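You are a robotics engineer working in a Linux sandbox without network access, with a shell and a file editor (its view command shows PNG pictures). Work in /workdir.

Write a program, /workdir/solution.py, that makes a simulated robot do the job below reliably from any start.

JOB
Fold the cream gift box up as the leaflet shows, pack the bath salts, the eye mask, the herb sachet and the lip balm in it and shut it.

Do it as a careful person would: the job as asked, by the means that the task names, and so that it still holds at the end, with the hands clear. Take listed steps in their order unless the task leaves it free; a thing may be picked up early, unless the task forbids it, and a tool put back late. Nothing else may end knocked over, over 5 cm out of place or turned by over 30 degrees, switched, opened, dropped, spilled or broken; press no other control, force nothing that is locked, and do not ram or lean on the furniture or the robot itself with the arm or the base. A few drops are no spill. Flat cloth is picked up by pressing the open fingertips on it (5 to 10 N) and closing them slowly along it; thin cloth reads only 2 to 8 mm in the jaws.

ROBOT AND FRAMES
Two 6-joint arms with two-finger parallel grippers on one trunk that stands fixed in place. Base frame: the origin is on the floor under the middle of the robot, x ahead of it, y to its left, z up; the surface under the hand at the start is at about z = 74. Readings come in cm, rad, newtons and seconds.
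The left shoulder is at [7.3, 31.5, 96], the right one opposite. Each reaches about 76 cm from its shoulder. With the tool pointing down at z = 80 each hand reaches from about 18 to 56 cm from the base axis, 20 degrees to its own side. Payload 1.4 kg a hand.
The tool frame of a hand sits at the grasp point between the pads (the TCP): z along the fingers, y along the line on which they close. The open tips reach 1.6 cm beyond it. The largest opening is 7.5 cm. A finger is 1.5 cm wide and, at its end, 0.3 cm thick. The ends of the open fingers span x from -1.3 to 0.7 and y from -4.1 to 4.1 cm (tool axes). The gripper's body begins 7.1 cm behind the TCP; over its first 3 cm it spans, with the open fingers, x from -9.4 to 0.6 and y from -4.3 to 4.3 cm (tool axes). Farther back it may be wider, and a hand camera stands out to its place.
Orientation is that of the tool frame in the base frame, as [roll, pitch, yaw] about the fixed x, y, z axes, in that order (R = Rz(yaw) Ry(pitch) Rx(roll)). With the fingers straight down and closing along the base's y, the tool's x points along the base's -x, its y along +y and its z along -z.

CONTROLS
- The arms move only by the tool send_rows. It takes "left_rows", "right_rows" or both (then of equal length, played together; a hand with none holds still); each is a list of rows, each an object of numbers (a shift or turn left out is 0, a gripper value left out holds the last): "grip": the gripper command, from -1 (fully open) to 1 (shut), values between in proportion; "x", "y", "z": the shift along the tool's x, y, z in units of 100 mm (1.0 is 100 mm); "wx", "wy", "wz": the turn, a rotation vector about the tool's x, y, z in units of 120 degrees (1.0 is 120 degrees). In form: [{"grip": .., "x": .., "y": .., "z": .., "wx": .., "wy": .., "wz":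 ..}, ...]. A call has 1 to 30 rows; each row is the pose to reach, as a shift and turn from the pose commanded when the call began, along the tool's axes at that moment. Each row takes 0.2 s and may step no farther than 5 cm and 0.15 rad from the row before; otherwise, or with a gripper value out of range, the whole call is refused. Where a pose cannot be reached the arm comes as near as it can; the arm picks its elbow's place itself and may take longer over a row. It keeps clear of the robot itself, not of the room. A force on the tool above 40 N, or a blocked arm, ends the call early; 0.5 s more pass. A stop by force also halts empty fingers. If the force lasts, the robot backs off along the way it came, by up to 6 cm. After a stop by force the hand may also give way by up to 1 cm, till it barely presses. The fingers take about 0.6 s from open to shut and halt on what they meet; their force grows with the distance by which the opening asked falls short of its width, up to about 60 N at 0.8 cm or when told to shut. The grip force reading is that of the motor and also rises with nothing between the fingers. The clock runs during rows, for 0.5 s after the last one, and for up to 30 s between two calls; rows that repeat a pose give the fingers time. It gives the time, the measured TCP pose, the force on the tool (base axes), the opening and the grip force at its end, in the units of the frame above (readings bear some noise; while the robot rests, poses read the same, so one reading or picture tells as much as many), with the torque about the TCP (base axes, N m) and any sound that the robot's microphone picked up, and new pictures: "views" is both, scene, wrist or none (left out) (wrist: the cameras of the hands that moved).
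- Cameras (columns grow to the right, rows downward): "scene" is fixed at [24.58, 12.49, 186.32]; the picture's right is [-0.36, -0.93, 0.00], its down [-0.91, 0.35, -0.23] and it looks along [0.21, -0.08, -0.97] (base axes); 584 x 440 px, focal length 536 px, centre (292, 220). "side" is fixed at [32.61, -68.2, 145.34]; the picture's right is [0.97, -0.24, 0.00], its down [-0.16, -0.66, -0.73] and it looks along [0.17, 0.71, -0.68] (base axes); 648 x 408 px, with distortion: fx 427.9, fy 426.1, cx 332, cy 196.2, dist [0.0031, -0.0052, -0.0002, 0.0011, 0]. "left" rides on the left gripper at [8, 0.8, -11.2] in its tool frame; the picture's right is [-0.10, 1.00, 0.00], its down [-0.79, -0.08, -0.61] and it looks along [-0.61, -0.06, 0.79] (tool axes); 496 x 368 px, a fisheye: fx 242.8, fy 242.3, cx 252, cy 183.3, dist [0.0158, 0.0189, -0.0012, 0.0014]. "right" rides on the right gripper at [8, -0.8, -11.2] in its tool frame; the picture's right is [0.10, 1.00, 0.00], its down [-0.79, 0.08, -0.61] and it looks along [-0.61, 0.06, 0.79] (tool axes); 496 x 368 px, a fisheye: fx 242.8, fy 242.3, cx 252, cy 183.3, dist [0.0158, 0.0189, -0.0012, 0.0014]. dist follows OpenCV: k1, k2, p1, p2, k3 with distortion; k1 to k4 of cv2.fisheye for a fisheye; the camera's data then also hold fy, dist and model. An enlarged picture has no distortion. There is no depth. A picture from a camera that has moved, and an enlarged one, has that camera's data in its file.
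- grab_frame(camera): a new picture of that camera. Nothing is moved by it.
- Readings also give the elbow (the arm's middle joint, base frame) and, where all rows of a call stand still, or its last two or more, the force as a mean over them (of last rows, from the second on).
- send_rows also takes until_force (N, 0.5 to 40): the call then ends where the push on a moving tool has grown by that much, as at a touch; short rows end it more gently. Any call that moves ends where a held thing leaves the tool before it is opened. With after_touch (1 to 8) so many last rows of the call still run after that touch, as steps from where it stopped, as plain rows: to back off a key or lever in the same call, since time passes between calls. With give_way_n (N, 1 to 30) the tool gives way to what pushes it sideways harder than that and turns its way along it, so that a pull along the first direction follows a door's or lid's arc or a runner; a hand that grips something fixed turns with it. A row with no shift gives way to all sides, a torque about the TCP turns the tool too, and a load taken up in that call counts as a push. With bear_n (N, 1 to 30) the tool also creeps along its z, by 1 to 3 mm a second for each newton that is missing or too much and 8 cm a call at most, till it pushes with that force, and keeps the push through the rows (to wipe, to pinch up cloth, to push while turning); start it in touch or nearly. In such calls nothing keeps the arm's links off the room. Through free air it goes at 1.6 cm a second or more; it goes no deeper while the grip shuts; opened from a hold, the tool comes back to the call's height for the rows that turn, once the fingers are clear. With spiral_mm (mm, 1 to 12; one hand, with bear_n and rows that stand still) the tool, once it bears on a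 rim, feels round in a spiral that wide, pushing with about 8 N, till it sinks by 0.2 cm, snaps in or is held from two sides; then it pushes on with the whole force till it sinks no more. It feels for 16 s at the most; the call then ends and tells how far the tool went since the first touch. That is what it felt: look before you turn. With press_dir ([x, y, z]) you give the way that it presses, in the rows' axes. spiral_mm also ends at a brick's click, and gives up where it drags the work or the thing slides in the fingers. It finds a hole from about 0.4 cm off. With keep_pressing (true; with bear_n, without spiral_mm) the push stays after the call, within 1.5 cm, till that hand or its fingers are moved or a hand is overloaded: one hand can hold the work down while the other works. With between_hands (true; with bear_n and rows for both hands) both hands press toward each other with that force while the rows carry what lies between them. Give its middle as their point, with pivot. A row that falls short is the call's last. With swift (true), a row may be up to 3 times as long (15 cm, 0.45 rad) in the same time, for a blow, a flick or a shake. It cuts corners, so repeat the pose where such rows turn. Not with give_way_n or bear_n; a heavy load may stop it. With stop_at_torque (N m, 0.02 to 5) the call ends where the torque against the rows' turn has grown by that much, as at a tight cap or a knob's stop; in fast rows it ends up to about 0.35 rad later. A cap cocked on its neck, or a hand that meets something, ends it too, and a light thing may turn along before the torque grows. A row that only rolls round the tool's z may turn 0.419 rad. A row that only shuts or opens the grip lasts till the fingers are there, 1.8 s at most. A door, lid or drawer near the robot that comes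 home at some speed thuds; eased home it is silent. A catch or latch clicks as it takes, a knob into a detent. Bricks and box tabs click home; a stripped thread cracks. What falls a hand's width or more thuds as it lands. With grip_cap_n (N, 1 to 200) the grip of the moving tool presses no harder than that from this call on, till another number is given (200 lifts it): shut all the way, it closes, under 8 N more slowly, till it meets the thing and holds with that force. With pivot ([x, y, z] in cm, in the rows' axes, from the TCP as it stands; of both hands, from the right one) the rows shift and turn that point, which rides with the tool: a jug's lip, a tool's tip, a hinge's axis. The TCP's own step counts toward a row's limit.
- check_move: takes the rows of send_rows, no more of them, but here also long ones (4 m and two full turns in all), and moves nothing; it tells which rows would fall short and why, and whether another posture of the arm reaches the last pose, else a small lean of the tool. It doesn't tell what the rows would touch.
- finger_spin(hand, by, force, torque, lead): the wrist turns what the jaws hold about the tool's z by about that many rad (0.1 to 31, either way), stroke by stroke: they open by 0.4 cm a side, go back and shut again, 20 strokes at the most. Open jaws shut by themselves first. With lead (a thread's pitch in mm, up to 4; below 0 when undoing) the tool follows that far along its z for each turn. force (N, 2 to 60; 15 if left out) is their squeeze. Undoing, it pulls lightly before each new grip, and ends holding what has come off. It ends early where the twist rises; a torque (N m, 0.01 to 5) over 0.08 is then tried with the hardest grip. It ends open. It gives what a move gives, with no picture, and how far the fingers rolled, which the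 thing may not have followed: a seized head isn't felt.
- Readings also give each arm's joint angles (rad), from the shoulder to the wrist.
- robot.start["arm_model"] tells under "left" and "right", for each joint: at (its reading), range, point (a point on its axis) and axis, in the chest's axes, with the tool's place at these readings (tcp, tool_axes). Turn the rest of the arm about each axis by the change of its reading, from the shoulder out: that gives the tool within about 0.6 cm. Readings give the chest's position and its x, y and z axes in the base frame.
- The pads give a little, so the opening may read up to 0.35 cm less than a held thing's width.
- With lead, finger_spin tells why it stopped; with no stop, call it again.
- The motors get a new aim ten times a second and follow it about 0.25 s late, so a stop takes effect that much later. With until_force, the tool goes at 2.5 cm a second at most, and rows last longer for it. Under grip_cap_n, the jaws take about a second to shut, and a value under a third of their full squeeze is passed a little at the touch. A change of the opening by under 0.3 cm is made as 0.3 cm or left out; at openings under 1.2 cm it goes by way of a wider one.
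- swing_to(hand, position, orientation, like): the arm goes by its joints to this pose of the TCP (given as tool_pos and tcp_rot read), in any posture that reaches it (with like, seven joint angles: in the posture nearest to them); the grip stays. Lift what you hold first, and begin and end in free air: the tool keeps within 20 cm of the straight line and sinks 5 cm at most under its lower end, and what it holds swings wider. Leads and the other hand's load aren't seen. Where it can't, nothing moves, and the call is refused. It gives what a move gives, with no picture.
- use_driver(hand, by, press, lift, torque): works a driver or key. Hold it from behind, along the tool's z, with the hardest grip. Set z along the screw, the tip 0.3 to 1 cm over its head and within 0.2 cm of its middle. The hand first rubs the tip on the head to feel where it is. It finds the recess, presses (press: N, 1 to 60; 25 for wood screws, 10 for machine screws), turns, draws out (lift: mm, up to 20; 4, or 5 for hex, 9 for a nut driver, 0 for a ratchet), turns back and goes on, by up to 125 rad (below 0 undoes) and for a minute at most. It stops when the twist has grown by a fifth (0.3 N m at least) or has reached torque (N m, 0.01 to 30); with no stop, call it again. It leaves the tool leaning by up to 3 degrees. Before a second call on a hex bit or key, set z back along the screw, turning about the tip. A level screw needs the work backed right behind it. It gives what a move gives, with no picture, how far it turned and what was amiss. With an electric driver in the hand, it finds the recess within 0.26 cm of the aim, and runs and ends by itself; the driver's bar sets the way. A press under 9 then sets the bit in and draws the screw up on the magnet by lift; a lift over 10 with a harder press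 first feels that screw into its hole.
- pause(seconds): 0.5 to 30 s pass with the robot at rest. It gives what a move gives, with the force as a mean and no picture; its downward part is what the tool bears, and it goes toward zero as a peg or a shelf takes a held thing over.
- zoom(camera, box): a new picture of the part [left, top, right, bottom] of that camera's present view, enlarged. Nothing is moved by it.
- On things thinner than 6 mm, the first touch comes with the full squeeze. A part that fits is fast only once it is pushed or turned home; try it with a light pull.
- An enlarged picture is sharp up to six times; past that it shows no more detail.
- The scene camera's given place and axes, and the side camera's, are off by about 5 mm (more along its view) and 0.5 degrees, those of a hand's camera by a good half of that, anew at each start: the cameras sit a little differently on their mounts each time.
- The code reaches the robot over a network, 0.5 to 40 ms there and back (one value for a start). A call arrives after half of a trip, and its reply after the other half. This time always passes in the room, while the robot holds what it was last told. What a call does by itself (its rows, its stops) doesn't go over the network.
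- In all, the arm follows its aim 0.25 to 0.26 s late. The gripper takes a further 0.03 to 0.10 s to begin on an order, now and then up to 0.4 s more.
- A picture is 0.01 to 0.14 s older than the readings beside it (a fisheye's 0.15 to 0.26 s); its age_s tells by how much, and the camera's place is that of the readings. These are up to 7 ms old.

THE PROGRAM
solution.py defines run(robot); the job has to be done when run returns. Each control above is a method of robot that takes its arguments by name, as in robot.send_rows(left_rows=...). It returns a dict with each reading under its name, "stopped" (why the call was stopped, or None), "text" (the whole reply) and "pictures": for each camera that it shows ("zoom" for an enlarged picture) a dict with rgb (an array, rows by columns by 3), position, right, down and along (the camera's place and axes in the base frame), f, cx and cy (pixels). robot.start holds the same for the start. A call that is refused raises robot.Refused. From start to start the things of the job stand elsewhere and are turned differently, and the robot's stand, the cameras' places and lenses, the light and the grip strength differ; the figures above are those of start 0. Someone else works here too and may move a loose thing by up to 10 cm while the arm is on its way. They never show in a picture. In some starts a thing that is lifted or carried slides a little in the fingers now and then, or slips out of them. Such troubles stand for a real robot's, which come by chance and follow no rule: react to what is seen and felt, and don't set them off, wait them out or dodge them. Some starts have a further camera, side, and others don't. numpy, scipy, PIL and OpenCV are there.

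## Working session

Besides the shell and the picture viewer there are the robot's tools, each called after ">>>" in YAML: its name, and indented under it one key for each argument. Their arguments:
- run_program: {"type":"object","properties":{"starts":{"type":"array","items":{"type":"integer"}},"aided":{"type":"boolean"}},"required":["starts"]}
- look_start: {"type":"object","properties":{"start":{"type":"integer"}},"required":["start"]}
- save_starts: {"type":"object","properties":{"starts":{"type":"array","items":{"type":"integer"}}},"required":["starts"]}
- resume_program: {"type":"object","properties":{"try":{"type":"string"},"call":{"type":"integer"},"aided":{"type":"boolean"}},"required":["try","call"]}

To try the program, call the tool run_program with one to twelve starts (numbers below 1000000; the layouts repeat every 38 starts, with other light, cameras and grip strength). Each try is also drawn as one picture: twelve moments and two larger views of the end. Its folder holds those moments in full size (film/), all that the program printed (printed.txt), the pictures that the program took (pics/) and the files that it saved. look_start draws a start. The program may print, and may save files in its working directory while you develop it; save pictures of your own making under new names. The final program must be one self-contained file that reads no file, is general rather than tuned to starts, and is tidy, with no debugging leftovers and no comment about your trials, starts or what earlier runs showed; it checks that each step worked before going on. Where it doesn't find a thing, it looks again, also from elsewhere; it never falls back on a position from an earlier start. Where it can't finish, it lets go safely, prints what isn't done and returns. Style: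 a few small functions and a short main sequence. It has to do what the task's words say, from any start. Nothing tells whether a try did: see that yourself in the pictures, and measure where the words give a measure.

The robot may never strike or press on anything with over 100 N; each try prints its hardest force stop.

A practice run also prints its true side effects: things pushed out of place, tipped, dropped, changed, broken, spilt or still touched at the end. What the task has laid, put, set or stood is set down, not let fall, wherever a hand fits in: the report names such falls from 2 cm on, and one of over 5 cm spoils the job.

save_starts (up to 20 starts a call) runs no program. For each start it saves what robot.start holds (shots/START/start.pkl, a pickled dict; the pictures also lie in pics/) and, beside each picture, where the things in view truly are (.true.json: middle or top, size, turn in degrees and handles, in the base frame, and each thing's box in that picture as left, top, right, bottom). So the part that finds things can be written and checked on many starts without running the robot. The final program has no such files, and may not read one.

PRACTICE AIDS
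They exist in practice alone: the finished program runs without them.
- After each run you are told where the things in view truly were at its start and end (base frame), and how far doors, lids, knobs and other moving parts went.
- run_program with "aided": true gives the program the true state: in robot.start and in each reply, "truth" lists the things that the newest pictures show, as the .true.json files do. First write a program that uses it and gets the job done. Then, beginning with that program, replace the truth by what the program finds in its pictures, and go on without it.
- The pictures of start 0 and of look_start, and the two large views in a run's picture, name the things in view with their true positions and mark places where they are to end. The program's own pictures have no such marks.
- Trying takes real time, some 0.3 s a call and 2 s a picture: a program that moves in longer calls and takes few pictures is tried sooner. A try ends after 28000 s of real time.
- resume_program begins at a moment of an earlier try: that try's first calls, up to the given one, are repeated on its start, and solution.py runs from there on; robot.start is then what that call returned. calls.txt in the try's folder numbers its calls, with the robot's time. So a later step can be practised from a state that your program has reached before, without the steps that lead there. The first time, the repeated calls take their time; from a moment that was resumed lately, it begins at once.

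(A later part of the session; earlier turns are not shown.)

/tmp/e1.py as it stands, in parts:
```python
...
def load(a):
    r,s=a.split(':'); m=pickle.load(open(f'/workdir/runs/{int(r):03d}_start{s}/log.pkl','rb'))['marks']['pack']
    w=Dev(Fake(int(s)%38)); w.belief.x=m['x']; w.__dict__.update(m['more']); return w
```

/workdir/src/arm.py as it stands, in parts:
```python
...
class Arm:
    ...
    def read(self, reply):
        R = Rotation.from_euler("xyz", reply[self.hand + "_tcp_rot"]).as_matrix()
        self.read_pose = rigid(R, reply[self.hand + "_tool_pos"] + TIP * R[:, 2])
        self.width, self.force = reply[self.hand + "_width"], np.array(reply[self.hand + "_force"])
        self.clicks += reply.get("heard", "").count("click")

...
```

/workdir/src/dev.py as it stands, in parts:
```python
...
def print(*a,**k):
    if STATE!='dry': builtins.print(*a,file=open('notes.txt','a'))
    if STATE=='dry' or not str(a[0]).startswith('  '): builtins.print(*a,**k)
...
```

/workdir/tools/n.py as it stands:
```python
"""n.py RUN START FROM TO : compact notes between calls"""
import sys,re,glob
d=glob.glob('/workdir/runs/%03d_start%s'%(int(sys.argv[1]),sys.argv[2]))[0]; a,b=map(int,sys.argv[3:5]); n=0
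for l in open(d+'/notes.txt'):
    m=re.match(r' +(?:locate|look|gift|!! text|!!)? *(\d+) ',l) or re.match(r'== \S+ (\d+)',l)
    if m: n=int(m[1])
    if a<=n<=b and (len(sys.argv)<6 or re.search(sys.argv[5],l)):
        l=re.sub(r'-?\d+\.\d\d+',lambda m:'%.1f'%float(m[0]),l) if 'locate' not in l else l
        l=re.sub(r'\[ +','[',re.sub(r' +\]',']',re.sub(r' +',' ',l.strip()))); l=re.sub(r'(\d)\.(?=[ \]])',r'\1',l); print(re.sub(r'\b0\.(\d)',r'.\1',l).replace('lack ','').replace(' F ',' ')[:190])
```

```bash
cd /workdir && cat src/model.py src/est.py
```

```text
# ---------------------------------------------------------------- the box
# Box frame (cm): origin under the middle of the floor, x to its right side, y to the lid, z up.

TABLE = 74.0
CARD = 0.3


def mirrored(half):
    return half + [(-x, y) for x, y in reversed(half)]


def box_panels():
    """name: (parent, a point of the crease, the way out from the crease, outline in the flat blank)"""
    panels = {
        "floor": (None, (0, 0), (0, 0), mirrored([(8.65, -7.91), (8.65, 7.91)])),
        "front": ("floor", (0, -7.91), (0, -1), mirrored([(8.62, -7.91), (8.77, -8.4), (8.77, -12.81)])),
        "top": ("front", (0, -12.81), (0, -1), mirrored([(8.33, -12.81), (8.33, -13.5)])),
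        "inner": ("top", (0, -13.5), (0, -1), mirrored([(8.32, -13.5), (8.03, -18.08), (6.5, -18.08), (6.2, -18.38),
                                                       (3.22, -18.38), (2.95, -18.08)])),
        "back": ("floor", (0, 7.91), (0, 1), mirrored([(8.6, 7.91), (8.6, 12.81)])),
        "lid": ("back", (0, 12.81), (0, 1), mirrored([(8.22, 12.81), (8.22, 27.6)])),
        "flap": ("lid", (0, 27.6), (0, 1), mirrored([(7.68, 27.6), (6.5, 31.62)])),
    }
    for s, tag in ((1, "+"), (-1, "-")):
        for name, parent, at, out, outline in (
            ("side", "floor", (8.65, 0), (1, 0), [(8.65, -7.57), (13.5, -7.57), (13.5, 7.57), (8.65, 7.57)]),
            ("front ear", "side" + tag, (0, -7.57), (0, -1),
             [(8.95, -7.57), (8.95, -13.45), (12.28, -13.45), (13.3, -11.43), (13.3, -7.57)]),
            ("back ear", "side" + tag, (0, 7.57), (0, 1),
             [(8.95, 7.57), (13.28, 7.57), (13.28, 11.2), (12.26, 13.17), (8.95, 13.17)]),
            ("wing", "lid", (8.2, 0), (1, 0), [(8.2, 13.44), (8.95, 13.6), (9.75, 14.12), (10.6, 15.05), (11.4, 16.25),
                                               (12.22, 17.88), (12.22, 25.25), (8.2, 26.86)]),
        ):
            panels[name + tag] = (parent, (s * at[0], at[1]), (s * out[0], out[1]), [(s * x, y) for x, y in outline])
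    return panels


PANELS = box_panels()
SLOTS = [[(s * 2.9, -7.45), (s * 6.55, -7.45), (s * 6.55, -6.96), (s * 2.9, -6.96)] for s in (1, -1)]


BOARD = np.array([13.0, 30.0, 1.2])         # the gifts lie in a row along it
Gift = namedtuple("Gift", "size hue")
GIFTS = {"bath salts": Gift((6.6, 4.4, 2.0), 149), "eye mask": Gift((7.0, 4.2, 1.8), 192),
         "herb sachet": Gift((6.4, 4.4, 1.8), 256), "lip balm": Gift((6.2, 3.0, 2.0), 336)}


def folded(angles):
    """For each panel, the map from the flat blank to the box frame at these crease angles (degrees)."""
    maps = {"floor": np.eye(4)}
    for name, (parent, at, out, _) in PANELS.items():
        if parent:
            R = rotation(np.radians(angles.get(name, 0.0)) * np.array([out[1], -out[0], 0]))
            pivot = np.array([*at, CARD / 2])
            maps[name] = maps[parent] @ rigid(R, pivot - R @ pivot)
    return maps


# ---------------------------------------------------------------- what is known, and how well

CREASES = [name for name in PANELS if name != "floor"]
MOUNT = [0.3] * 3 + [0.007] * 3
OFFSETS = [0.017, 0.028, 0.035, 0.05, 0.03, 0.04]
PLAY = [0.004, 0.005, 0.005, 0.005, 0.004, 0.004]       # how far the joints' offsets stray from their usual ones
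SPREAD = {"left": OFFSETS, "right": OFFSETS, "left camera": MOUNT, "right camera": MOUNT,
          "scene camera": [0.4, 0.4, 1.2, 0.006, 0.006, 0.001], "sway": [0.08] * 3 + [0.004] * 3,
          "box": [2.0, 2.0, 0.05, 0.1], "creases": [0.2] * len(CREASES), "usual left": OFFSETS, "usual right": OFFSETS}


class Belief:
    """Kalman estimate of the joints' offsets, the cameras' mounts, the box's place and its creases' angles."""

    def __init__(self):
        ends = np.cumsum([len(s) for s in SPREAD.values()])
        self.index = {name: np.arange(end - len(s), end) for (name, s), end in zip(SPREAD.items(), ends)}
        self.index.update({name: self.index["creases"][[k]] for k, name in enumerate(CREASES)})
        self.x = np.zeros(ends[-1])
        self.P = np.diag(np.concatenate(list(SPREAD.values())) ** 2)

    def __getitem__(self, name):
        return self.x[self.index[name]]

    def assume(self, name, value, spread):
        i = self.index[name]
        self.x[i], self.P[i, :], self.P[:, i] = value, 0, 0
        self.P[i, i] = np.square(spread)

    def doubt(self, name, spread):
        self.P[self.index[name], self.index[name]] += np.square(spread)

    def stray(self, hand):
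        """In a new posture, the joints' offsets are the usual ones again, within their play."""
        i, usual = self.index[hand], self.index["usual " + hand]
        self.x[i], self.P[i, :] = self.x[usual], self.P[usual, :]
        self.P[:, i] = self.P[:, usual]
        self.doubt(hand, PLAY)

    def slopes(self, predict, names):
        """The prediction, and how it changes with each of the unknowns named."""
        base = predict()
        J = np.zeros((*base.shape, len(self.x)))
        for i in np.concatenate([self.index[name] for name in names]):
            self.x[i] += 1e-4
            J[..., i] = (predict() - base) / 1e-4
            self.x[i] -= 1e-4
        return base, J

    def fuse(self, before, J, miss, noise, slack, worth=1.0):
        """One step of a robust update of the estimate `before`. Returns the covariance that goes with it."""
        miss = miss + J @ (self.x - before)
        step, prior = self.x - before, np.linalg.inv(self.P)
        for wide in (4.0, 2.0, 1.0, 1.0):
            weight = worth / noise ** 2 / (1 + ((miss - J @ step) / (wide * np.maximum(slack, noise))) ** 2)
            P = np.linalg.inv(prior + J.T @ (J * weight[:, None]))
            step = P @ J.T @ (weight * miss)
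        self.x = before + step
        return P

    def learn(self, predict, names, seen, noise):
        base, J = self.slopes(predict, names)
        spread = np.sqrt(((J @ self.P) * J).sum(1))
        self.P = self.fuse(self.x.copy(), J, seen - base, np.full(len(J), noise), spread)

    @property
    def box(self):
        return placed(self["box"])

    @property
    def angles(self):
        return dict(zip(CREASES, self["creases"]))


CREAM = (0.335, 0.015)


class View:
    """A picture together with the way its camera's true pose follows from the belief."""

    def __init__(self, belief, pic, arm, blockers, tint, edge):
        self.belief, self.pic, self.arm, self.blockers = belief, pic, arm, blockers
        self.name, self.support = arm.hand if arm else "scene", np.zeros(len(CREASES))
        self.q = arm.q if arm else None
        self.mount = inverse(arm.read_pose) @ camera_pose(pic) if arm else camera_pose(pic)
        self.unknowns = [self.name + " camera", "sway"] + ([self.name] if arm else [])
        rgb = cv2.GaussianBlur(pic["rgb"].astype(np.float32), (0, 0), 0.7)
        self.light = rgb.mean(2)
        self.chroma = (np.log(rgb + 6) @ [[1, -0.5], [0, 1], [-1, -0.5]] - tint).astype(np.float32)
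        self.slope = np.dstack(np.gradient(np.log(self.light + 20))[::-1])
        self.table = self.coloured((0, 0), (0.07, 0.05))
        self.cream = self.coloured(CREAM, (0.1, 0.07))
        (ahead, _, up), (x, _, z) = np.moveaxis(rays(pic) @ self.camera()[:3, :3].T, 2, 0), self.camera()[:3, 3]
        self.over_table = ((up < 0) & (ahead * (z - TABLE) > (x - edge) * up)).astype(np.float32)
        self.card = (self.cream - self.table) * self.over_table

    def coloured(self, chroma, tolerance):
        """For each pixel, from 0 to 1, whether it has this warmth and greenness, counted from the table's."""
        off = np.linalg.norm((self.chroma - chroma) / tolerance, axis=2)
        return (np.clip(4 - 3.5 * off, 0, 1) * (self.light > 40)).astype(np.float32)

    def on_hand(self):
        return self.mount @ nudge(self.belief[self.name + " camera"])

    def camera(self):
        if not self.arm:
            return self.on_hand() @ nudge(self.belief["sway"] * [1, 1, 6, 0, 0, 0.7])
        return self.arm.true_pose(self.q) @ nudge(self.belief["sway"]) @ self.on_hand()

    def pixels(self, points):
        return pixels(self.pic, carry(inverse(self.camera()), points))

    def at(self, image, points):
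        """An image's values where these points fall; 0 outside the picture."""
        return sample(image, self.pixels(points), cv2.BORDER_CONSTANT)

    def scale(self, points):
        """Pixels to the cm."""
        return self.pic["f"] / np.linalg.norm(points - self.camera()[:3, 3], axis=-1)

    def shows(self, points):
        """Which points lie in the picture, with no arm in front of them."""
        camera, size = self.camera(), np.array(self.light.shape[::-1])
        local, balls = carry(inverse(camera), points), carry(inverse(camera), self.blockers[:, :3])
        far, uv = np.linalg.norm(local, axis=1)[:, None], pixels(self.pic, local)
        along = np.clip(local / far @ balls.T, 0, far)
        past = np.sqrt(np.maximum((balls ** 2).sum(1) - 2 * along * (local / far @ balls.T) + along ** 2, 0))
        hidden = (past < 1.15 * self.blockers[:, 3] + 0.2) & (np.linalg.norm(balls, axis=1) > self.blockers[:, 3] + 3)
        return ~hidden.any(1) & np.all((uv > 6) & (uv < size - 6), 1) & (local[:, 2] > 0.4 * far[:, 0])


def outline_samples():
    """Points along the panels' edges in the flat blank: panel number, place and outward direction."""
    found = []
    for k, (_, _, _, outline) in enumerate(PANELS.values()):
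        corners = np.array(outline, float)
        sign = np.sign(cv2.contourArea(corners.astype(np.float32), True))
        for a, b in zip(corners, np.roll(corners, -1, 0)):
            along = unit(b - a)
            for s in np.arange(0.3, np.linalg.norm(b - a) - 0.2, 0.5):
                found.append([k, *(a + s * along), CARD / 2, sign * along[1], -sign * along[0], 0])
    found = np.array(found)
    return found[:, 0].astype(int), found[:, 1:4], found[:, 4:]


EDGE_PANEL, EDGE_POINT, EDGE_OUT = outline_samples()
EDGE_WORTH = 0.25       # neighbouring points err alike, so each counts for less


def panel_poses(belief):
    return belief.box @ np.array(list(folded(belief.angles).values()))


def place_points(poses, points):
    return np.einsum("nij,nj->ni", poses[:, :3, :3], points) + poses[:, :3, 3]


def first_hits(poses, eye, points):
    """For rays from the eye through the points, where each first meets a panel (1 is at the point)."""
    local = (np.vstack([eye, points]) - poses[:, None, :3, 3]) @ poses[:, :3, :3]
    start, ray = local[:, :1], local[:, 1:] - local[:, :1]
    t = (np.reshape([0.02, CARD - 0.02], (2, 1, 1)) - start[..., 2]) / (ray[..., 2] + 1e-9)
    cell = np.clip((start[..., :2] + t[..., None] * ray[..., :2] + 35) * 10, 0, 699).astype(int)
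    hit = PANEL_MASKS[np.arange(len(poses))[:, None], cell[..., 1], cell[..., 0]] & (t > 0)
    return np.where(hit, t, np.inf).min((0, 1))


PANEL_MASKS = np.array([cv2.fillPoly(np.zeros((700, 700), np.uint8), [((np.array(o) + 35) * 160 - 8).astype(np.int32)], 1, shift=4)
                        for _, _, _, o in PANELS.values()])


def outlines(view):
    """The edge points that show against the table: panel, place in the blank, and outward direction in the picture."""
    poses, eye = panel_poses(view.belief), view.camera()[:3, 3]
    T = poses[EDGE_PANEL]
    middle = place_points(T, EDGE_POINT)
    local_eye = np.einsum("nji,nj->ni", T[:, :3, :3], eye - middle)
    far_face = -np.sign(local_eye[:, 2]) * np.sign((local_eye * EDGE_OUT).sum(1))
    points = EDGE_POINT + far_face[:, None] * UP * CARD / 2
    along = np.cross(UP, EDGE_OUT)
    across = np.cross(along, local_eye)
    across *= (np.sign((across * EDGE_OUT).sum(1)) / np.linalg.norm(across, axis=1))[:, None]
    uv = view.pixels(place_points(T, points))
    tangent = view.pixels(place_points(T, points + 0.05 * along)) - uv
    normal = tangent[:, ::-1] * [1, -1] / (np.linalg.norm(tangent, axis=1)[:, None] + 1e-9)
    normal *= np.sign((normal * (view.pixels(place_points(T, points + 0.05 * across)) - uv)).sum(1))[:, None]
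    clear = np.all([np.isinf(first_hits(poses, eye, place_points(T, points + gap * across))) for gap in (0.2, 0.7)], 0)
    keep = clear & view.shows(middle) & (sample(view.over_table, uv + 4 * normal) > 0.5)
    return EDGE_PANEL[keep], points[keep], normal[keep]


def nearest_edges(view, uv, normal, reach):
    """How far out along each normal the card ends in the picture, whether it does, and whether it is too dark to tell."""
    s = np.arange(-reach.max() - 3, reach.max() + 3.01, 0.5)
    line = uv[:, None] + normal[:, None] * s[None, :, None]
    warmth = np.mean([sample(view.chroma, line + aside * normal[:, None, ::-1] * [1, -1])[..., 0] for aside in (-2, 0, 2)], 0)
    warmth, light = np.clip(warmth, 0.02, 0.3), sample(view.light, line)
    drop = (warmth[:, :-4] - warmth[:, 4:]) * (np.minimum(light[:, :-4], light[:, 4:]) > 42)
    k = (drop * (np.abs(s[2:-2]) <= reach[:, None]))[:, 1:-1].argmax(1) + 1
    a, b, c = (drop[np.arange(len(k)), k + d] for d in (-1, 0, 1))
    return s[2:-2][k] + 0.25 * np.clip((a - c) / (a - 2 * b + c - 1e-9), -1, 1), b > 0.08, sample(view.light, uv) < 60


def fit_box(view):
    """Brings the belief in line with the box's outline in a picture. Returns the share of it that was found, and notes
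    how well each panel is borne out."""
    belief = view.belief
    belief.assume("sway", 0, SPREAD["sway"])
    before = belief.x.copy()
    for most in (45, 25, 14, 8, 4, 3):
        panel, points, normal = outlines(view)
        if len(panel) < 10:
            return 0.0
        uv, J = belief.slopes(lambda: view.pixels(place_points(panel_poses(belief)[panel], points)),
                              view.unknowns + ["box", "creases"])
        J = np.einsum("ni,nij->nj", normal, J)
        reach = np.clip(2.5 * np.sqrt(((J @ belief.P) * J).sum(1)), 3, most)
        miss, found, dark = nearest_edges(view, uv, normal, reach)
        P = belief.fuse(before, J[found], miss[found], np.ones(found.sum()), reach[found] / 4, EDGE_WORTH)
    belief.P, found = P, found & (np.abs(miss) < 2)
    view.support = np.bincount(panel, np.where(found, 3, dark - 1), len(PANELS))[1:]
    return found.sum() / ((found | ~dark).sum() + 2)


def fit_fingertips(view):
    """Learns where the hand camera sits from the dark fingertips against the card."""
    half = view.arm.width / 2 + 0.17
    tips = np.array([[0.6, y, 0.03] for y in ((-half, half) if half > 2 else (0.0,))])

    def predict():
        return pixels(view.pic, carry(inverse(view.on_hand()), tips)).ravel()

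    seen = []
    for u, v in predict().reshape(-1, 2):
        grid = np.stack(np.meshgrid(u + np.arange(-18, 18, 0.25), v + np.arange(-18, 30, 0.25)), -1)
        patch = sample(view.light, grid)
        dark = patch < np.mean(np.percentile(patch, [5, 70]))
        count, labels = cv2.connectedComponents(dark.astype(np.uint8))
        rows, columns = np.nonzero(labels == np.argmax(np.bincount(labels[-1], dark[-1], count)))
        if np.percentile(patch, 70) < 2 * np.percentile(patch, 5) or not 8 < rows.min() < 150:
            return False
        top = rows < rows.min() + 8
        seen += [grid[rows[top], columns[top], 0].mean(), grid[rows.min(), 0, 1]]
    view.belief.learn(predict, [view.name + " camera"], np.array(seen), 0.5)
    return True
```

```bash
cd /workdir && python3 tools/n.py 103 406 456 508 | cut -c1-150; echo; python3 tools/n.py 103 381 482 560 | cut -c1-150 | head -50
```

```text
locate 456 [.96, .98] moved .4 right [.07 -.57 -.02] off .9 .2 -.1 top=77(82) inner=102(97)
look 456 expected | off .9 .2 -.1 top=77(82) inner=102(97)
slid True [37 -8 74.0 175.0] [37.1 -8.2 74.0 174.9]
plan 3.4 at [37.1 -8.2 174.9] left ('side+', -1, -30, 1, 33) pin [0 9.9] [.1 .6 .8] [1 -.2 -0] 2.0s
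locate 459 [.97, .82] moved .1 right [-.36 .15 .08] off .9 .2 -.1 top=77(82) inner=102(97)
locate 465 [.97, .88] moved .2 left [.17 -.24 -.33] off .8 .3 .1 top=77(82) inner=102(97)
471 88>89 0>0 [8.6 -1.1 1.6] [.1 .0 .1] [0 0 0]
473 88>89 33>31 [9.1 .6 6.9] [-.4 .6 -.5] [0 0 0]
locate 481 [.97, .89] moved .6 left [-0 -.7 -.53] off .8 .3 .2 top=77(72) inner=102(107)
locate 481 [.97, .94] moved .1 left [-.01 -.08 -.01] off .8 .3 .2 s+=95(90) top=77(72) inner=102(107)
locate 483 [.96, .95] moved .0 left [.04 .06 -.03] off .8 .3 .2 top=77(72) inner=102(107)
locate 483 [.97, .95] moved .0 left [0 .01 -.02] off .8 .3 .2 top=77(72) inner=102(107)
look 483 expected s+=88 b=12 | off .8 .3 .2 s+=93(90) b=6(9) top=77(72) inner=102(107)
plan 3.6 at [36.7 -8.2 174.2] left ('side+', -1, -30, 1, 33) pin [0 9.9] [.1 .6 .8] [1 -.2 -0] 1.3s
locate 486 [.97, .82] moved .1 right [-.44 .19 .05] off .8 .4 .2 top=77(72) inner=102(107)
locate 492 [.93, .13, .93, .14] moved .4 left [.12 -.53 -.26] off .7 .1 .5 top=77(72) inner=102(107)
496 93>92 0>6 [8.6 -1.2 1.5] [-.0 .0 .2] [0 0 0]
498 93>92 33>40 [9.0 .8 6.5] [-.4 .4 -.1] [0 0 0]
locate 506 [.75, .86] moved 1.4 left [1.14 .26 -.37] off .9 .2 .2 s+=93(83) f=91(52) top=77(43) inner=102(70)
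locate 506 [.75, .85] moved .2 left [.12 .05 -.01] off 1.0 .3 -.1 f=91(52) top=77(43) inner=102(70)
locate 508 [.7, .84] moved .0 left [.05 .04 -0] off 1.0 .3 -.1 s+=93(83) f=92(52) top=77(43) inner=102(70) s-=89(83)
locate 508 [.67, .84] moved .0 left [.02 .01 -0] off 1.1 .3 -.1 f=92(52) top=77(43) inner=102(70) s-=90(83)
look 508 expected s+=93 b=12 | off 1.1 .3 -.1 s+=84(83) b=12(14) f=92(52) top=77(43) inner=102(70) s-=90(83)
plan 1.2 at [37.4 -8.5 170.9] right (1, 30, -3, -15) pin [0 2.5] [.2 -.3 .9] [.9 .5 -0] 1.1s

locate 482 [.98, .86] moved .2 left [-0 .11 -.32] off -.1 .0 -.9
look 482 expected | off -.1 .0 -.9
== front 482 t=831
== real 1126 cpu 84 [36.7 -11.5 190.1] off -.1 .0 -.9 | bE+=84 s+=89 wing+=5 fE+=90 f=90 top=80 inner=100 bE-=78 s-=89 fE-=90
plan 4.1 at [37 -12 175.0] right ('side-', 0, 0, 1, 42) pin [-2.5 9.9] [.6 .1 .8] [.5 .8 -.5] .8s
plan 3.4 at [37 -8 175.0] left ('side+', -1, -30, 1, 33) pin [0 9.9] [.1 .6 .8] [1 -.2 -0] 1.7s
plan 4.2 at [34 -12 175.0] left ('side+', -1, -30, 1, 33) pin [2.5 9.9] [-.1 .6 .8] [1 .2 -0] 1.2s
locate 488 [.99, .96] moved .1 right [-.01 -.01 .14] off -.0 -.0 -.8
locate 498 [.95, .99] moved .1 right [.12 -.08 -.27] off -.0 .0 -.7
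look 498 expected | off -.0 .0 -.7
slid True [37 -8 73.9 175.0] [37.0 -8.1 73.9 175.3]
plan 3.3 at [37.0 -8.1 175.3] left ('side+', -1, -30, 1, 33) pin [0 9.9] [.1 .6 .8] [1 -.2 -0] 3.8s
locate 501 [.97, .77] moved .1 right [-.12 .03 .15] off .1 .1 -.8
locate 507 [.99, .94] moved .1 left [-.03 .02 .05] off -.0 -.1 -.9
513 89>89 0>0 [8.6 -.8 1.9] [.0 -.3 -.1] [0 0 0]
515 89>89 33>32 [8.6 1.3 6.8] [.1 -.1 -.4] [0 0 0]
locate 523 [.74, .85] moved .2 left [.19 .14 -.15] off .1 .1 -.5 f=90(52) top=77(41) inner=102(74)
locate 523 [.99, .95] moved .1 left [-.04 .21 .01] off .1 .2 -.4 top=77(41) inner=102(74)
locate 525 [.98, .95] moved .0 left [-.06 -.05 .01] off .0 .2 -.4 top=77(41) inner=102(74)
locate 525 [.99, .95] moved .0 left [-.04 -.03 0] off .0 .2 -.4 top=77(41) inner=102(74)
look 525 expected s+=89 b=12 | off .0 .2 -.4 s+=83(84) b=12(11) top=77(41) inner=102(74)
plan 1.2 at [37.1 -7.8 174.6] right (1, 30, -3, -15) pin [-0 2.5] [.1 -.3 .9] [.9 .4 -0] 2.4s
locate 529 [.99, .98] moved .0 left [-.17 -.06 -.04] off .0 .2 -.4 top=77(41) inner=102(74) fE-=90(83)
locate 535 [.99, .95] moved .1 right [-.26 -.16 .46] off .0 .0 -.4 top=77(41) inner=102(74) fE-=90(83)
539 12>10 -1>2 28>26 [-2.1 28.2 5.4] [-.3 .2 -.3] [0 0 0]
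541 22>25 66>61 12>16 [-2.3 13.2 18.7] [-.1 -.5 -.4] [0 0 0]
543 88>77 10>22 0>1 [-2.1 6.5 21.2] [-.3 -.6 -.1] [0 0 0]
locate 548 [.97, .91] moved .5 right [.48 -.52 .03] off -.1 -.0 -.2 top=77(41) inner=102(71) fE-=90(82)
locate 548 [.97, .91] moved .0 right [.01 -.07 0] off -.1 -.0 -.2 top=77(41) inner=102(71) fE-=90(82)
locate 550 [.97, .91] moved .0 right [-.03 .01 -0] off -.1 -.0 -.2 top=77(41) inner=102(71) fE-=90(82)
locate 550 [.97, .9] moved .0 right [-.02 0 -.01] off -.1 -.0 -.3 top=77(41) inner=102(71) fE-=90(82)
look 550 expected b=44 lid=31 flap=10 | off -.1 -.0 -.3 b=37(37) lid=29(29) top=77(41) inner=102(71) flap=10(8) fE-=90(82)
== back 550 t=962
== real 1312 cpu 113 [37.1 -8.2 175.7] off -.1 -.0 -.3 top=77(41) inner=102(71) fE-=90(82) | bE+=85 s+=80 wing+=5 b=37 fE+=88 lid=29 f=51 top=41 inner
plan .1 at [37.1 -8.2 175.7] right (30, 27) pin stay .1s
locate 553 [.98, .94] moved .2 right [.17 -.17 .16] off .1 -.1 -.2 top=77(41) inner=102(71) fE-=90(82)
556 37>36 29>29 10>8 36>29 [10.3 15.4 13.8] [-.3 -.1 .4] [0 0 0]
559 37>36 29>30 -30>-16 155>154 [6.4 15.7 14.1] [-.2 .0 -.1] [0 0 0]
```

```bash
cd /workdir && cat > tools/ul.py <<'E'
import glob,pickle,re,sys,os
for d in sorted(glob.glob('runs/*')):
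    n=int(os.path.basename(d)[:3])
    if n<int(sys.argv[1]) or not os.path.exists(d+'/log.pkl') or not os.path.exists(d+'/notes.txt'): continue
    L=open(d+'/notes.txt').read().split('\n')
    try: i=next(k for k,l in enumerate(L) if l.startswith('== front'))
    except StopIteration: continue
    plan=None; out=[]
    for l in L[i:]:
        if l.startswith('  plan'): last=l
        if re.search(r"plan .*\('side",l): plan=re.sub(r'\s+',' ',l)
        m=re.match(r'\s+(\d+) \d+>(\S+) (33|42)>(\S+) ',l)
        if m and plan: out.append((m[1],m[2],m[4],re.search(r"(left|right) \(.*?\)",plan)[0]))
        if l.startswith('== back'): break
    log=pickle.load(open(d+'/log.pkl','rb')); n0=log['marks']['front']['n'] if 'front' in log['marks'] else 0
    un=None
    for r in log['log']:
        if r['n']>n0:
            f=[t['now'] for t in r.get('truth',[]) if t['name'].endswith('front wall')]
            if f and f[0]<80: un=r['n']; break
    print(os.path.basename(d),out,'UNLATCHED %s'%un if un else '')
E
python3 tools/ul.py 90; cat src/body.py
```

```text
092_start39 [('576', '88', '30', "left ('side+', 0, -30, 1, 33)")] 
092_start41 [('551', '89', '41', "right ('side-', 0, 0, 1, 42)")] 
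092_start46 [('501', '89', '33', "left ('side+', -1, -30, 1, 33)")] 
092_start48 [('384', '89', '5', "left ('side+', -1, -30, 1, 33)"), ('411', '89', '36', "left ('side+', 0, -30, 1, 33)")] 
092_start65 [('529', '90', '32', "left ('side+', -1, -30, 1, 33)")] 
097_start54 [] 
098_start39 [] 
099_start100 [('488', '89', '32', "left ('side+', -1, -30, 1, 33)")] 
099_start107 [('445', '89', '42', "right ('side-', -1, 30, -1, 42)")] 
099_start42 [('390', '89', '41', "right ('side-', -1, 0, 1, 42)")] 
099_start51 [('456', '90', '42', "right ('side-', 0, 0, 1, 42)")] 
099_start52 [('536', '89', '34', "left ('side+', -1, -30, 1, 33)")] 
099_start61 [('459', '88', '41', "right ('side-', 0, 0, 1, 42)")] 
099_start71 [('436', '89', '25', "right ('side-', -1, 0, 1, 42)")] 
099_start76 [('503', '89', '41', "right ('side-', -1, 0, 1, 42)")] 
099_start84 [('491', '89', '33', "left ('side+', -1, -30, 1, 33)")] 
099_start86 [('399', '89', '33', "left ('side+', -1, -30, 1, 33)")] 
102_start382 [('498', '89', '33', "left ('side+', -1, -30, 1, 33)")] 
102_start385 [('431', '89', '42', "right ('side-', 0, 0, 1, 42)")] 
102_start386 [('429', '89', '29', "left ('side+', -1, -30, 1, 33)")] 
102_start387 [('500', '89', '33', "left ('side+', 0, -30, 1, 33)")] 
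102_start389 [('424', '89', '42', "right ('side-', 0, 0, 1, 42)")] 
102_start392 [('429', '89', '41', "right ('side-', -1, 0, 1, 42)")] 
102_start395 [('444', '89', '41', "right ('side-', 0, 0, 1, 42)")] 
102_start397 [('475', '89', '3', "right ('side-', -1, 0, 1, 42)"), ('515', '89', '5', "right ('side-', 0, 0, 1, 42)")] 
102_start398 [('408', '89', '32', "left ('side+', -1, -30, 1, 33)")] 
102_start399 [('433', '89', '41', "right ('side-', 0, 0, 1, 42)")] 
102_start400 [('463', '89', '42', "right ('side-', 0, 0, 1, 42)")] 
102_start401 [('468', '89', '33', "left ('side+', -1, -30, 1, 33)")] 
103_start381 [('515', '89', '32', "left ('side+', -1, -30, 1, 33)")] UNLATCHED 515
103_start383 [('454', '89', '42', "right ('side-', 0, 0, 1, 42)")] 
103_start391 [('583', '88', '33', "left ('side+', -1, -30, 1, 33)")] 
103_start396 [('418', '89', '42', "right ('side-', 0, 0, 1, 42)")] 
103_start402 [('426', '89', '32', "left ('side+', -1, -30, 1, 33)")] 
103_start405 [('445', '89', '33', "left ('side+', -1, -30, 1, 33)")] 
103_start406 [('473', '89', '31', "left ('side+', -1, -30, 1, 33)"), ('498', '92', '40', "left ('side+', -1, -30, 1, 33)")] UNLATCHED 503
103_start407 [('461', '89', '33', "left ('side+', -1, -30, 1, 33)")] 
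103_start408 [('431', '89', '33', "left ('side+', -1, -30, 1, 33)")] 
103_start409 [('435', '90', '42', "right ('side-', -1, 0, 1, 42)")] 
103_start410 [('451', '89', '36', "right ('side-', -1, 0, 1, 42)")] 
103_start412 [('448', '89', '33', "left ('side+', -1, -30, 1, 33)")] 


# ---------------------------------------------------------------- keeping clear; bulk is told as balls: x, y, z, radius

def beads(a, b, count):
    return np.linspace(a, b, count).tolist()


FINGER = np.array(beads([0.2, 0.3, -1.6, 0.4], [-1.6, 0.3, -1.6, 0.4], 3)
                  + beads([0.0, 0.5, -3.0, 0.6], [-2.8, 0.5, -3.0, 0.6], 3)
                  + beads([-0.3, 0.9, -4.8, 0.9], [-4.2, 0.9, -4.8, 0.9], 4)
                  + beads([-0.6, 1.2, -7.0, 1.3], [-8.2, 1.2, -7.2, 1.3], 5))
PALM = np.array([[x, y, -9.8, 1.9] for x in (-1.2, -4.4, -7.6) for y in (-2.7, 0, 2.7)]
                + beads([-4.4, 0, -13.0, 3.5], [-4.4, 0, -16.0, 3.5], 2)
                + beads([0.5, 0, -13.0, 1.2], [5.5, 0, -13.2, 1.2], 3) + [[8.6, 0, -13.6, 2.2]])
UNFIT = 12.0
LINKS = 10          # how many of an arm's balls lie behind its wrist
TRUNK_FRONT, TRUNK_TOP = 15.8, 86.0
PANEL_GAPS = np.array([cv2.distanceTransform(1 - mask, cv2.DIST_L2, 5) / 10 for mask in PANEL_MASKS])


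def hand_balls(pose, width):
    finger = FINGER + [0, width / 2, 0, 0]
    balls = np.vstack([finger, finger * [1, -1, 1, 1], PALM])
    return np.column_stack([carry(pose, balls[:, :3]), balls[:, 3]])


def arm_balls(hand, q, width):
    """The fingers first, then the rest of the hand, then the links up to the shoulder."""
    pose, (_, shoulder, elbow, fore, wrist, _), axes = forward(hand, q)
    links = [[*wrist, 4.0], [*(wrist + 5.0 * SIDE[hand] * axes[4]), 4.6], *beads([*fore, 4.8], [*(elbow + 3 * UP), 6.4], 6),
             *beads([*elbow, 5.0], [*shoulder, 5.0], 5)[1:]]
    return np.vstack([hand_balls(pose, width), links])


def gap_between(a, b):
    return (cdist(a[:, :3], b[:, :3]) - a[:, 3:] - b[:, 3]).min(initial=np.inf)


def gaps_to_ledge(balls, facing, front, top):
    """For the table or the trunk, whose front faces along x (1) or against it (-1)."""
    return np.hypot(np.maximum(facing * (balls[:, 0] - front), 0), np.maximum(balls[:, 2] - top, 0)) - balls[:, 3]


def gaps_to_panels(balls, poses):
    local = (balls[:, :3] - poses[:, None, :3, 3]) @ poses[:, :3, :3]
    cell = np.clip((local[..., :2] + 35) * 10, 0, 699).astype(int)
    beside = PANEL_GAPS[np.arange(len(poses))[:, None] % len(PANELS), cell[..., 1], cell[..., 0]] + np.maximum(local[..., 1] - 35, 0)
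    return np.hypot(beside, np.maximum(np.abs(local[..., 2] - CARD / 2) - CARD / 2, 0)) - balls[:, 3]


def penalty(gap, least, enough):
    """Nothing with room enough, 1 at the least gap, and soon more than UNFIT below that."""
    short = max(0.0, (enough - gap) / (enough - least))
    return short ** 2 + 100 * max(0.0, short - 1)


def cheapest(options, cost):
    """Of (cost so far, option) pairs, the one that is cheapest with its further cost(option, budget); and that sum."""
    best, lowest = None, np.inf
    for so_far, option in sorted(options, key=lambda pair: pair[0]):
        if so_far >= lowest:
            break
        total = so_far + cost(option, lowest - so_far)
        if total < lowest:
            best, lowest = option, total
    return best, lowest
```

```bash
cd /workdir && cat tools/tr.py | head -30; python3 - <<'E'
import pickle,numpy as np
for d,a,b in(('103_start381',508,521),('103_start406',466,480),('103_start406',492,506)):
    log=pickle.load(open(f'runs/{d}/log.pkl','rb'))['log']; C=open(f'runs/{d}/calls.txt').read().split('\n')
    for r in log:
        if a<=r['n']<=b:
            T={t['name'][15:]:t for t in r.get('truth',[])}
            print(r['n'],' '.join(f"{k[:9]}={T[k]['now']:.0f}" for k in('right side','left side','front wall','wall top','inner wall','right front ear','back wall') if k in T),'w',r.get('left_width'),r.get('left_force'),r.get('heard',''))
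    print()
E
```

```text
"""tr.py RUN START FROM TO names : true angles when they change"""
import sys,glob,pickle,numpy as np
d=glob.glob('/workdir/runs/%03d_start%s'%(int(sys.argv[1]),sys.argv[2]))[0]; a,b=map(int,sys.argv[3:5])
S={'s+':'right side','s-':'left side','fE+':'right front ear','fE-':'left front ear','bE+':'right back ear','bE-':'left back ear','f':'front wall','top':'wall top','inner':'inner wall','b':'back wall','lid':'lid','w+':'right lid wing','w-':'left lid wing','flap':'lid flap'}
last=None;T={}
for r in pickle.load(open(d+'/log.pkl','rb'))['log']:
    T.update({t['name']:t for t in r.get('truth',[])})
    if not a<=r['n']<=b: continue
    v=np.array([T.get('cream gift box '+S[k],{}).get('now',np.nan) for k in sys.argv[5].split(',')])
    if last is None or np.abs(v-last).max()>float(sys.argv[6] if len(sys.argv)>6 else 2):
        B=T['cream gift box']; print(r['n'],v.round(0),np.round(B['centre'],1),B['yaw'],B.get('tilt',''),'F',r.get('left_force'),r.get('right_force'),r.get('left_width'),r.get('right_width')); last=v
508 right sid=89 front wal=90 wall top=80 inner wal=100 right fro=90 back wall=0 w 3.64 [0.2, -0.7, 1.6] 
509 right sid=89 front wal=90 wall top=80 inner wal=100 right fro=90 back wall=0 w 3.64 [-2.0, 2.8, 1.2] 
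510 right sid=89 front wal=90 wall top=80 inner wal=100 right fro=90 back wall=0 w 3.64 [-1.4, 0.7, -2.9] 
511 right sid=89 front wal=90 wall top=80 inner wal=100 right fro=90 back wall=0 w 3.64 [3.8, -4.7, -2.0] 
512 right sid=89 front wal=90 wall top=80 inner wal=100 right fro=90 back wall=0 w 3.64 [-3.8, 5.6, 2.9] 
513 right sid=89 front wal=90 wall top=80 inner wal=100 right fro=90 back wall=0 w 0.22 [-1.9, 3.5, 1.4] 
514 right sid=89 left side=88 front wal=90 wall top=70 inner wal=109 right fro=90 back wall=28 w 0.22 [-3.7, 10.3, -0.4] 
515 right sid=89 left side=86 front wal=54 wall top=41 inner wal=74 right fro=89 back wall=32 w 0.22 [-1.7, 4.8, -0.6] 
516 right sid=88 front wal=53 wall top=41 inner wal=74 right fro=89 back wall=14 w 0.22 [3.3, -6.4, -0.8] 
517 right sid=88 front wal=53 wall top=41 inner wal=74 right fro=89 back wall=13 w 0.22 [1.6, -4.0, 0.1] 
518 right sid=88 left side=86 front wal=53 wall top=41 inner wal=74 right fro=89 back wall=13 w 0.22 [1.7, -3.6, -0.2] 
519 right sid=88 front wal=53 wall top=41 inner wal=74 right fro=88 back wall=11 w 0.22 [0.6, -1.5, -1.1] 
520 right sid=84 front wal=52 wall top=41 inner wal=74 right fro=88 back wall=11 w 2.5 [1.8, -2.8, -1.6] 
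521 right sid=84 front wal=52 wall top=41 inner wal=74 right fro=88 back wall=11 w 2.5 [3.5, -5.8, -2.2] 

466 right sid=89 front wal=90 wall top=82 inner wal=97 right fro=90 back wall=-0 w 3.42 [-2.5, 1.4, 2.4] 
467 right sid=89 front wal=90 wall top=82 inner wal=97 right fro=90 back wall=-0 w 3.42 [-2.2, 3.3, 1.1] 
468 right sid=89 front wal=90 wall top=82 inner wal=97 right fro=90 back wall=-0 w 3.42 [-0.2, 0.7, 1.5] 
469 right sid=89 front wal=90 wall top=82 inner wal=97 right fro=90 back wall=-0 w 3.42 [-1.8, 2.7, -1.8] 
470 right sid=89 front wal=90 wall top=82 inner wal=97 right fro=90 back wall=-0 w 3.42 [-1.7, 4.7, 2.0] 
471 right sid=89 front wal=90 wall top=82 inner wal=97 right fro=90 back wall=0 w 0.21 [-1.2, 1.1, 0.3] 
472 right sid=89 front wal=90 wall top=72 inner wal=107 right fro=90 back wall=26 w 0.21 [-5.3, 12.9, -0.4] 
473 right sid=89 front wal=90 wall top=72 inner wal=107 right fro=90 back wall=31 w 0.21 [-2.0, 7.0, -1.3] 
474 right sid=88 front wal=90 wall top=72 inner wal=107 right fro=90 back wall=12 w 0.21 [2.0, -4.3, -0.1] 
475 right sid=88 front wal=90 wall top=72 inner wal=107 right fro=90 back wall=12 w 0.21 [1.7, -3.2, -0.4] 
476 right sid=88 front wal=90 wall top=72 inner wal=107 right fro=90 back wall=12 w 0.21 [2.1, -3.8, -1.3] 
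477 right sid=90 front wal=90 wall top=72 inner wal=107 right fro=90 back wall=10 w 0.21 [1.5, -3.9, -0.1] 
478 right sid=90 front wal=90 wall top=72 inner wal=107 right fro=90 back wall=9 w 2.52 [2.1, -3.0, -0.9] 
479 right sid=90 front wal=90 wall top=72 inner wal=107 right fro=90 back wall=9 w 2.52 [3.4, -3.8, -1.7] 
480 right sid=90 front wal=90 wall top=72 inner wal=107 right fro=90 back wall=9 w None None 

492 right sid=90 front wal=90 wall top=72 inner wal=107 right fro=90 back wall=8 w None None 
493 right sid=90 front wal=90 wall top=72 inner wal=107 right fro=90 back wall=8 w 3.4 [0.3, 1.1, 1.6] 
494 right sid=90 front wal=90 wall top=72 inner wal=107 right fro=90 back wall=8 w 3.4 [-1.9, 0.7, -2.5] 
495 right sid=90 front wal=90 wall top=72 inner wal=107 right fro=90 back wall=6 w 3.4 [-1.8, 3.3, 0.7] 
496 right sid=92 front wal=90 wall top=72 inner wal=107 right fro=90 back wall=6 w 0.23 [-3.0, 5.2, 2.6] 
497 right sid=92 left side=86 front wal=86 wall top=44 inner wal=89 right fro=90 back wall=40 w 0.21 [-1.2, 2.9, -1.2] 
498 right sid=92 left side=86 front wal=86 wall top=44 inner wal=88 right fro=90 back wall=40 w 0.21 [-3.6, 7.4, -0.1] 
499 right sid=92 front wal=86 wall top=45 inner wal=88 right fro=90 back wall=20 w 0.21 [2.0, -4.4, 0.3] 
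500 right sid=92 left side=87 front wal=86 wall top=45 inner wal=88 right fro=90 back wall=20 w 0.21 [1.3, -3.3, 0.9] 
501 right sid=92 left side=87 front wal=86 wall top=45 inner wal=87 right fro=90 back wall=20 w 0.21 [1.8, -4.3, -0.6] 
502 right sid=92 left side=87 front wal=85 wall top=46 inner wal=87 right fro=90 back wall=15 w 0.21 [2.8, -4.5, -1.8] 
503 right sid=83 front wal=52 wall top=43 inner wal=70 right fro=86 back wall=14 w 2.52 [2.5, -3.9, -1.4] 
504 right sid=83 front wal=52 wall top=43 inner wal=70 right fro=86 back wall=14 w 2.52 [2.2, -3.5, -2.1] 
505 right sid=83 front wal=52 wall top=43 inner wal=70 right fro=86 back wall=14 w None None 
506 right sid=83 front wal=52 wall top=43 inner wal=70 right fro=86 back wall=14 w None None 
```

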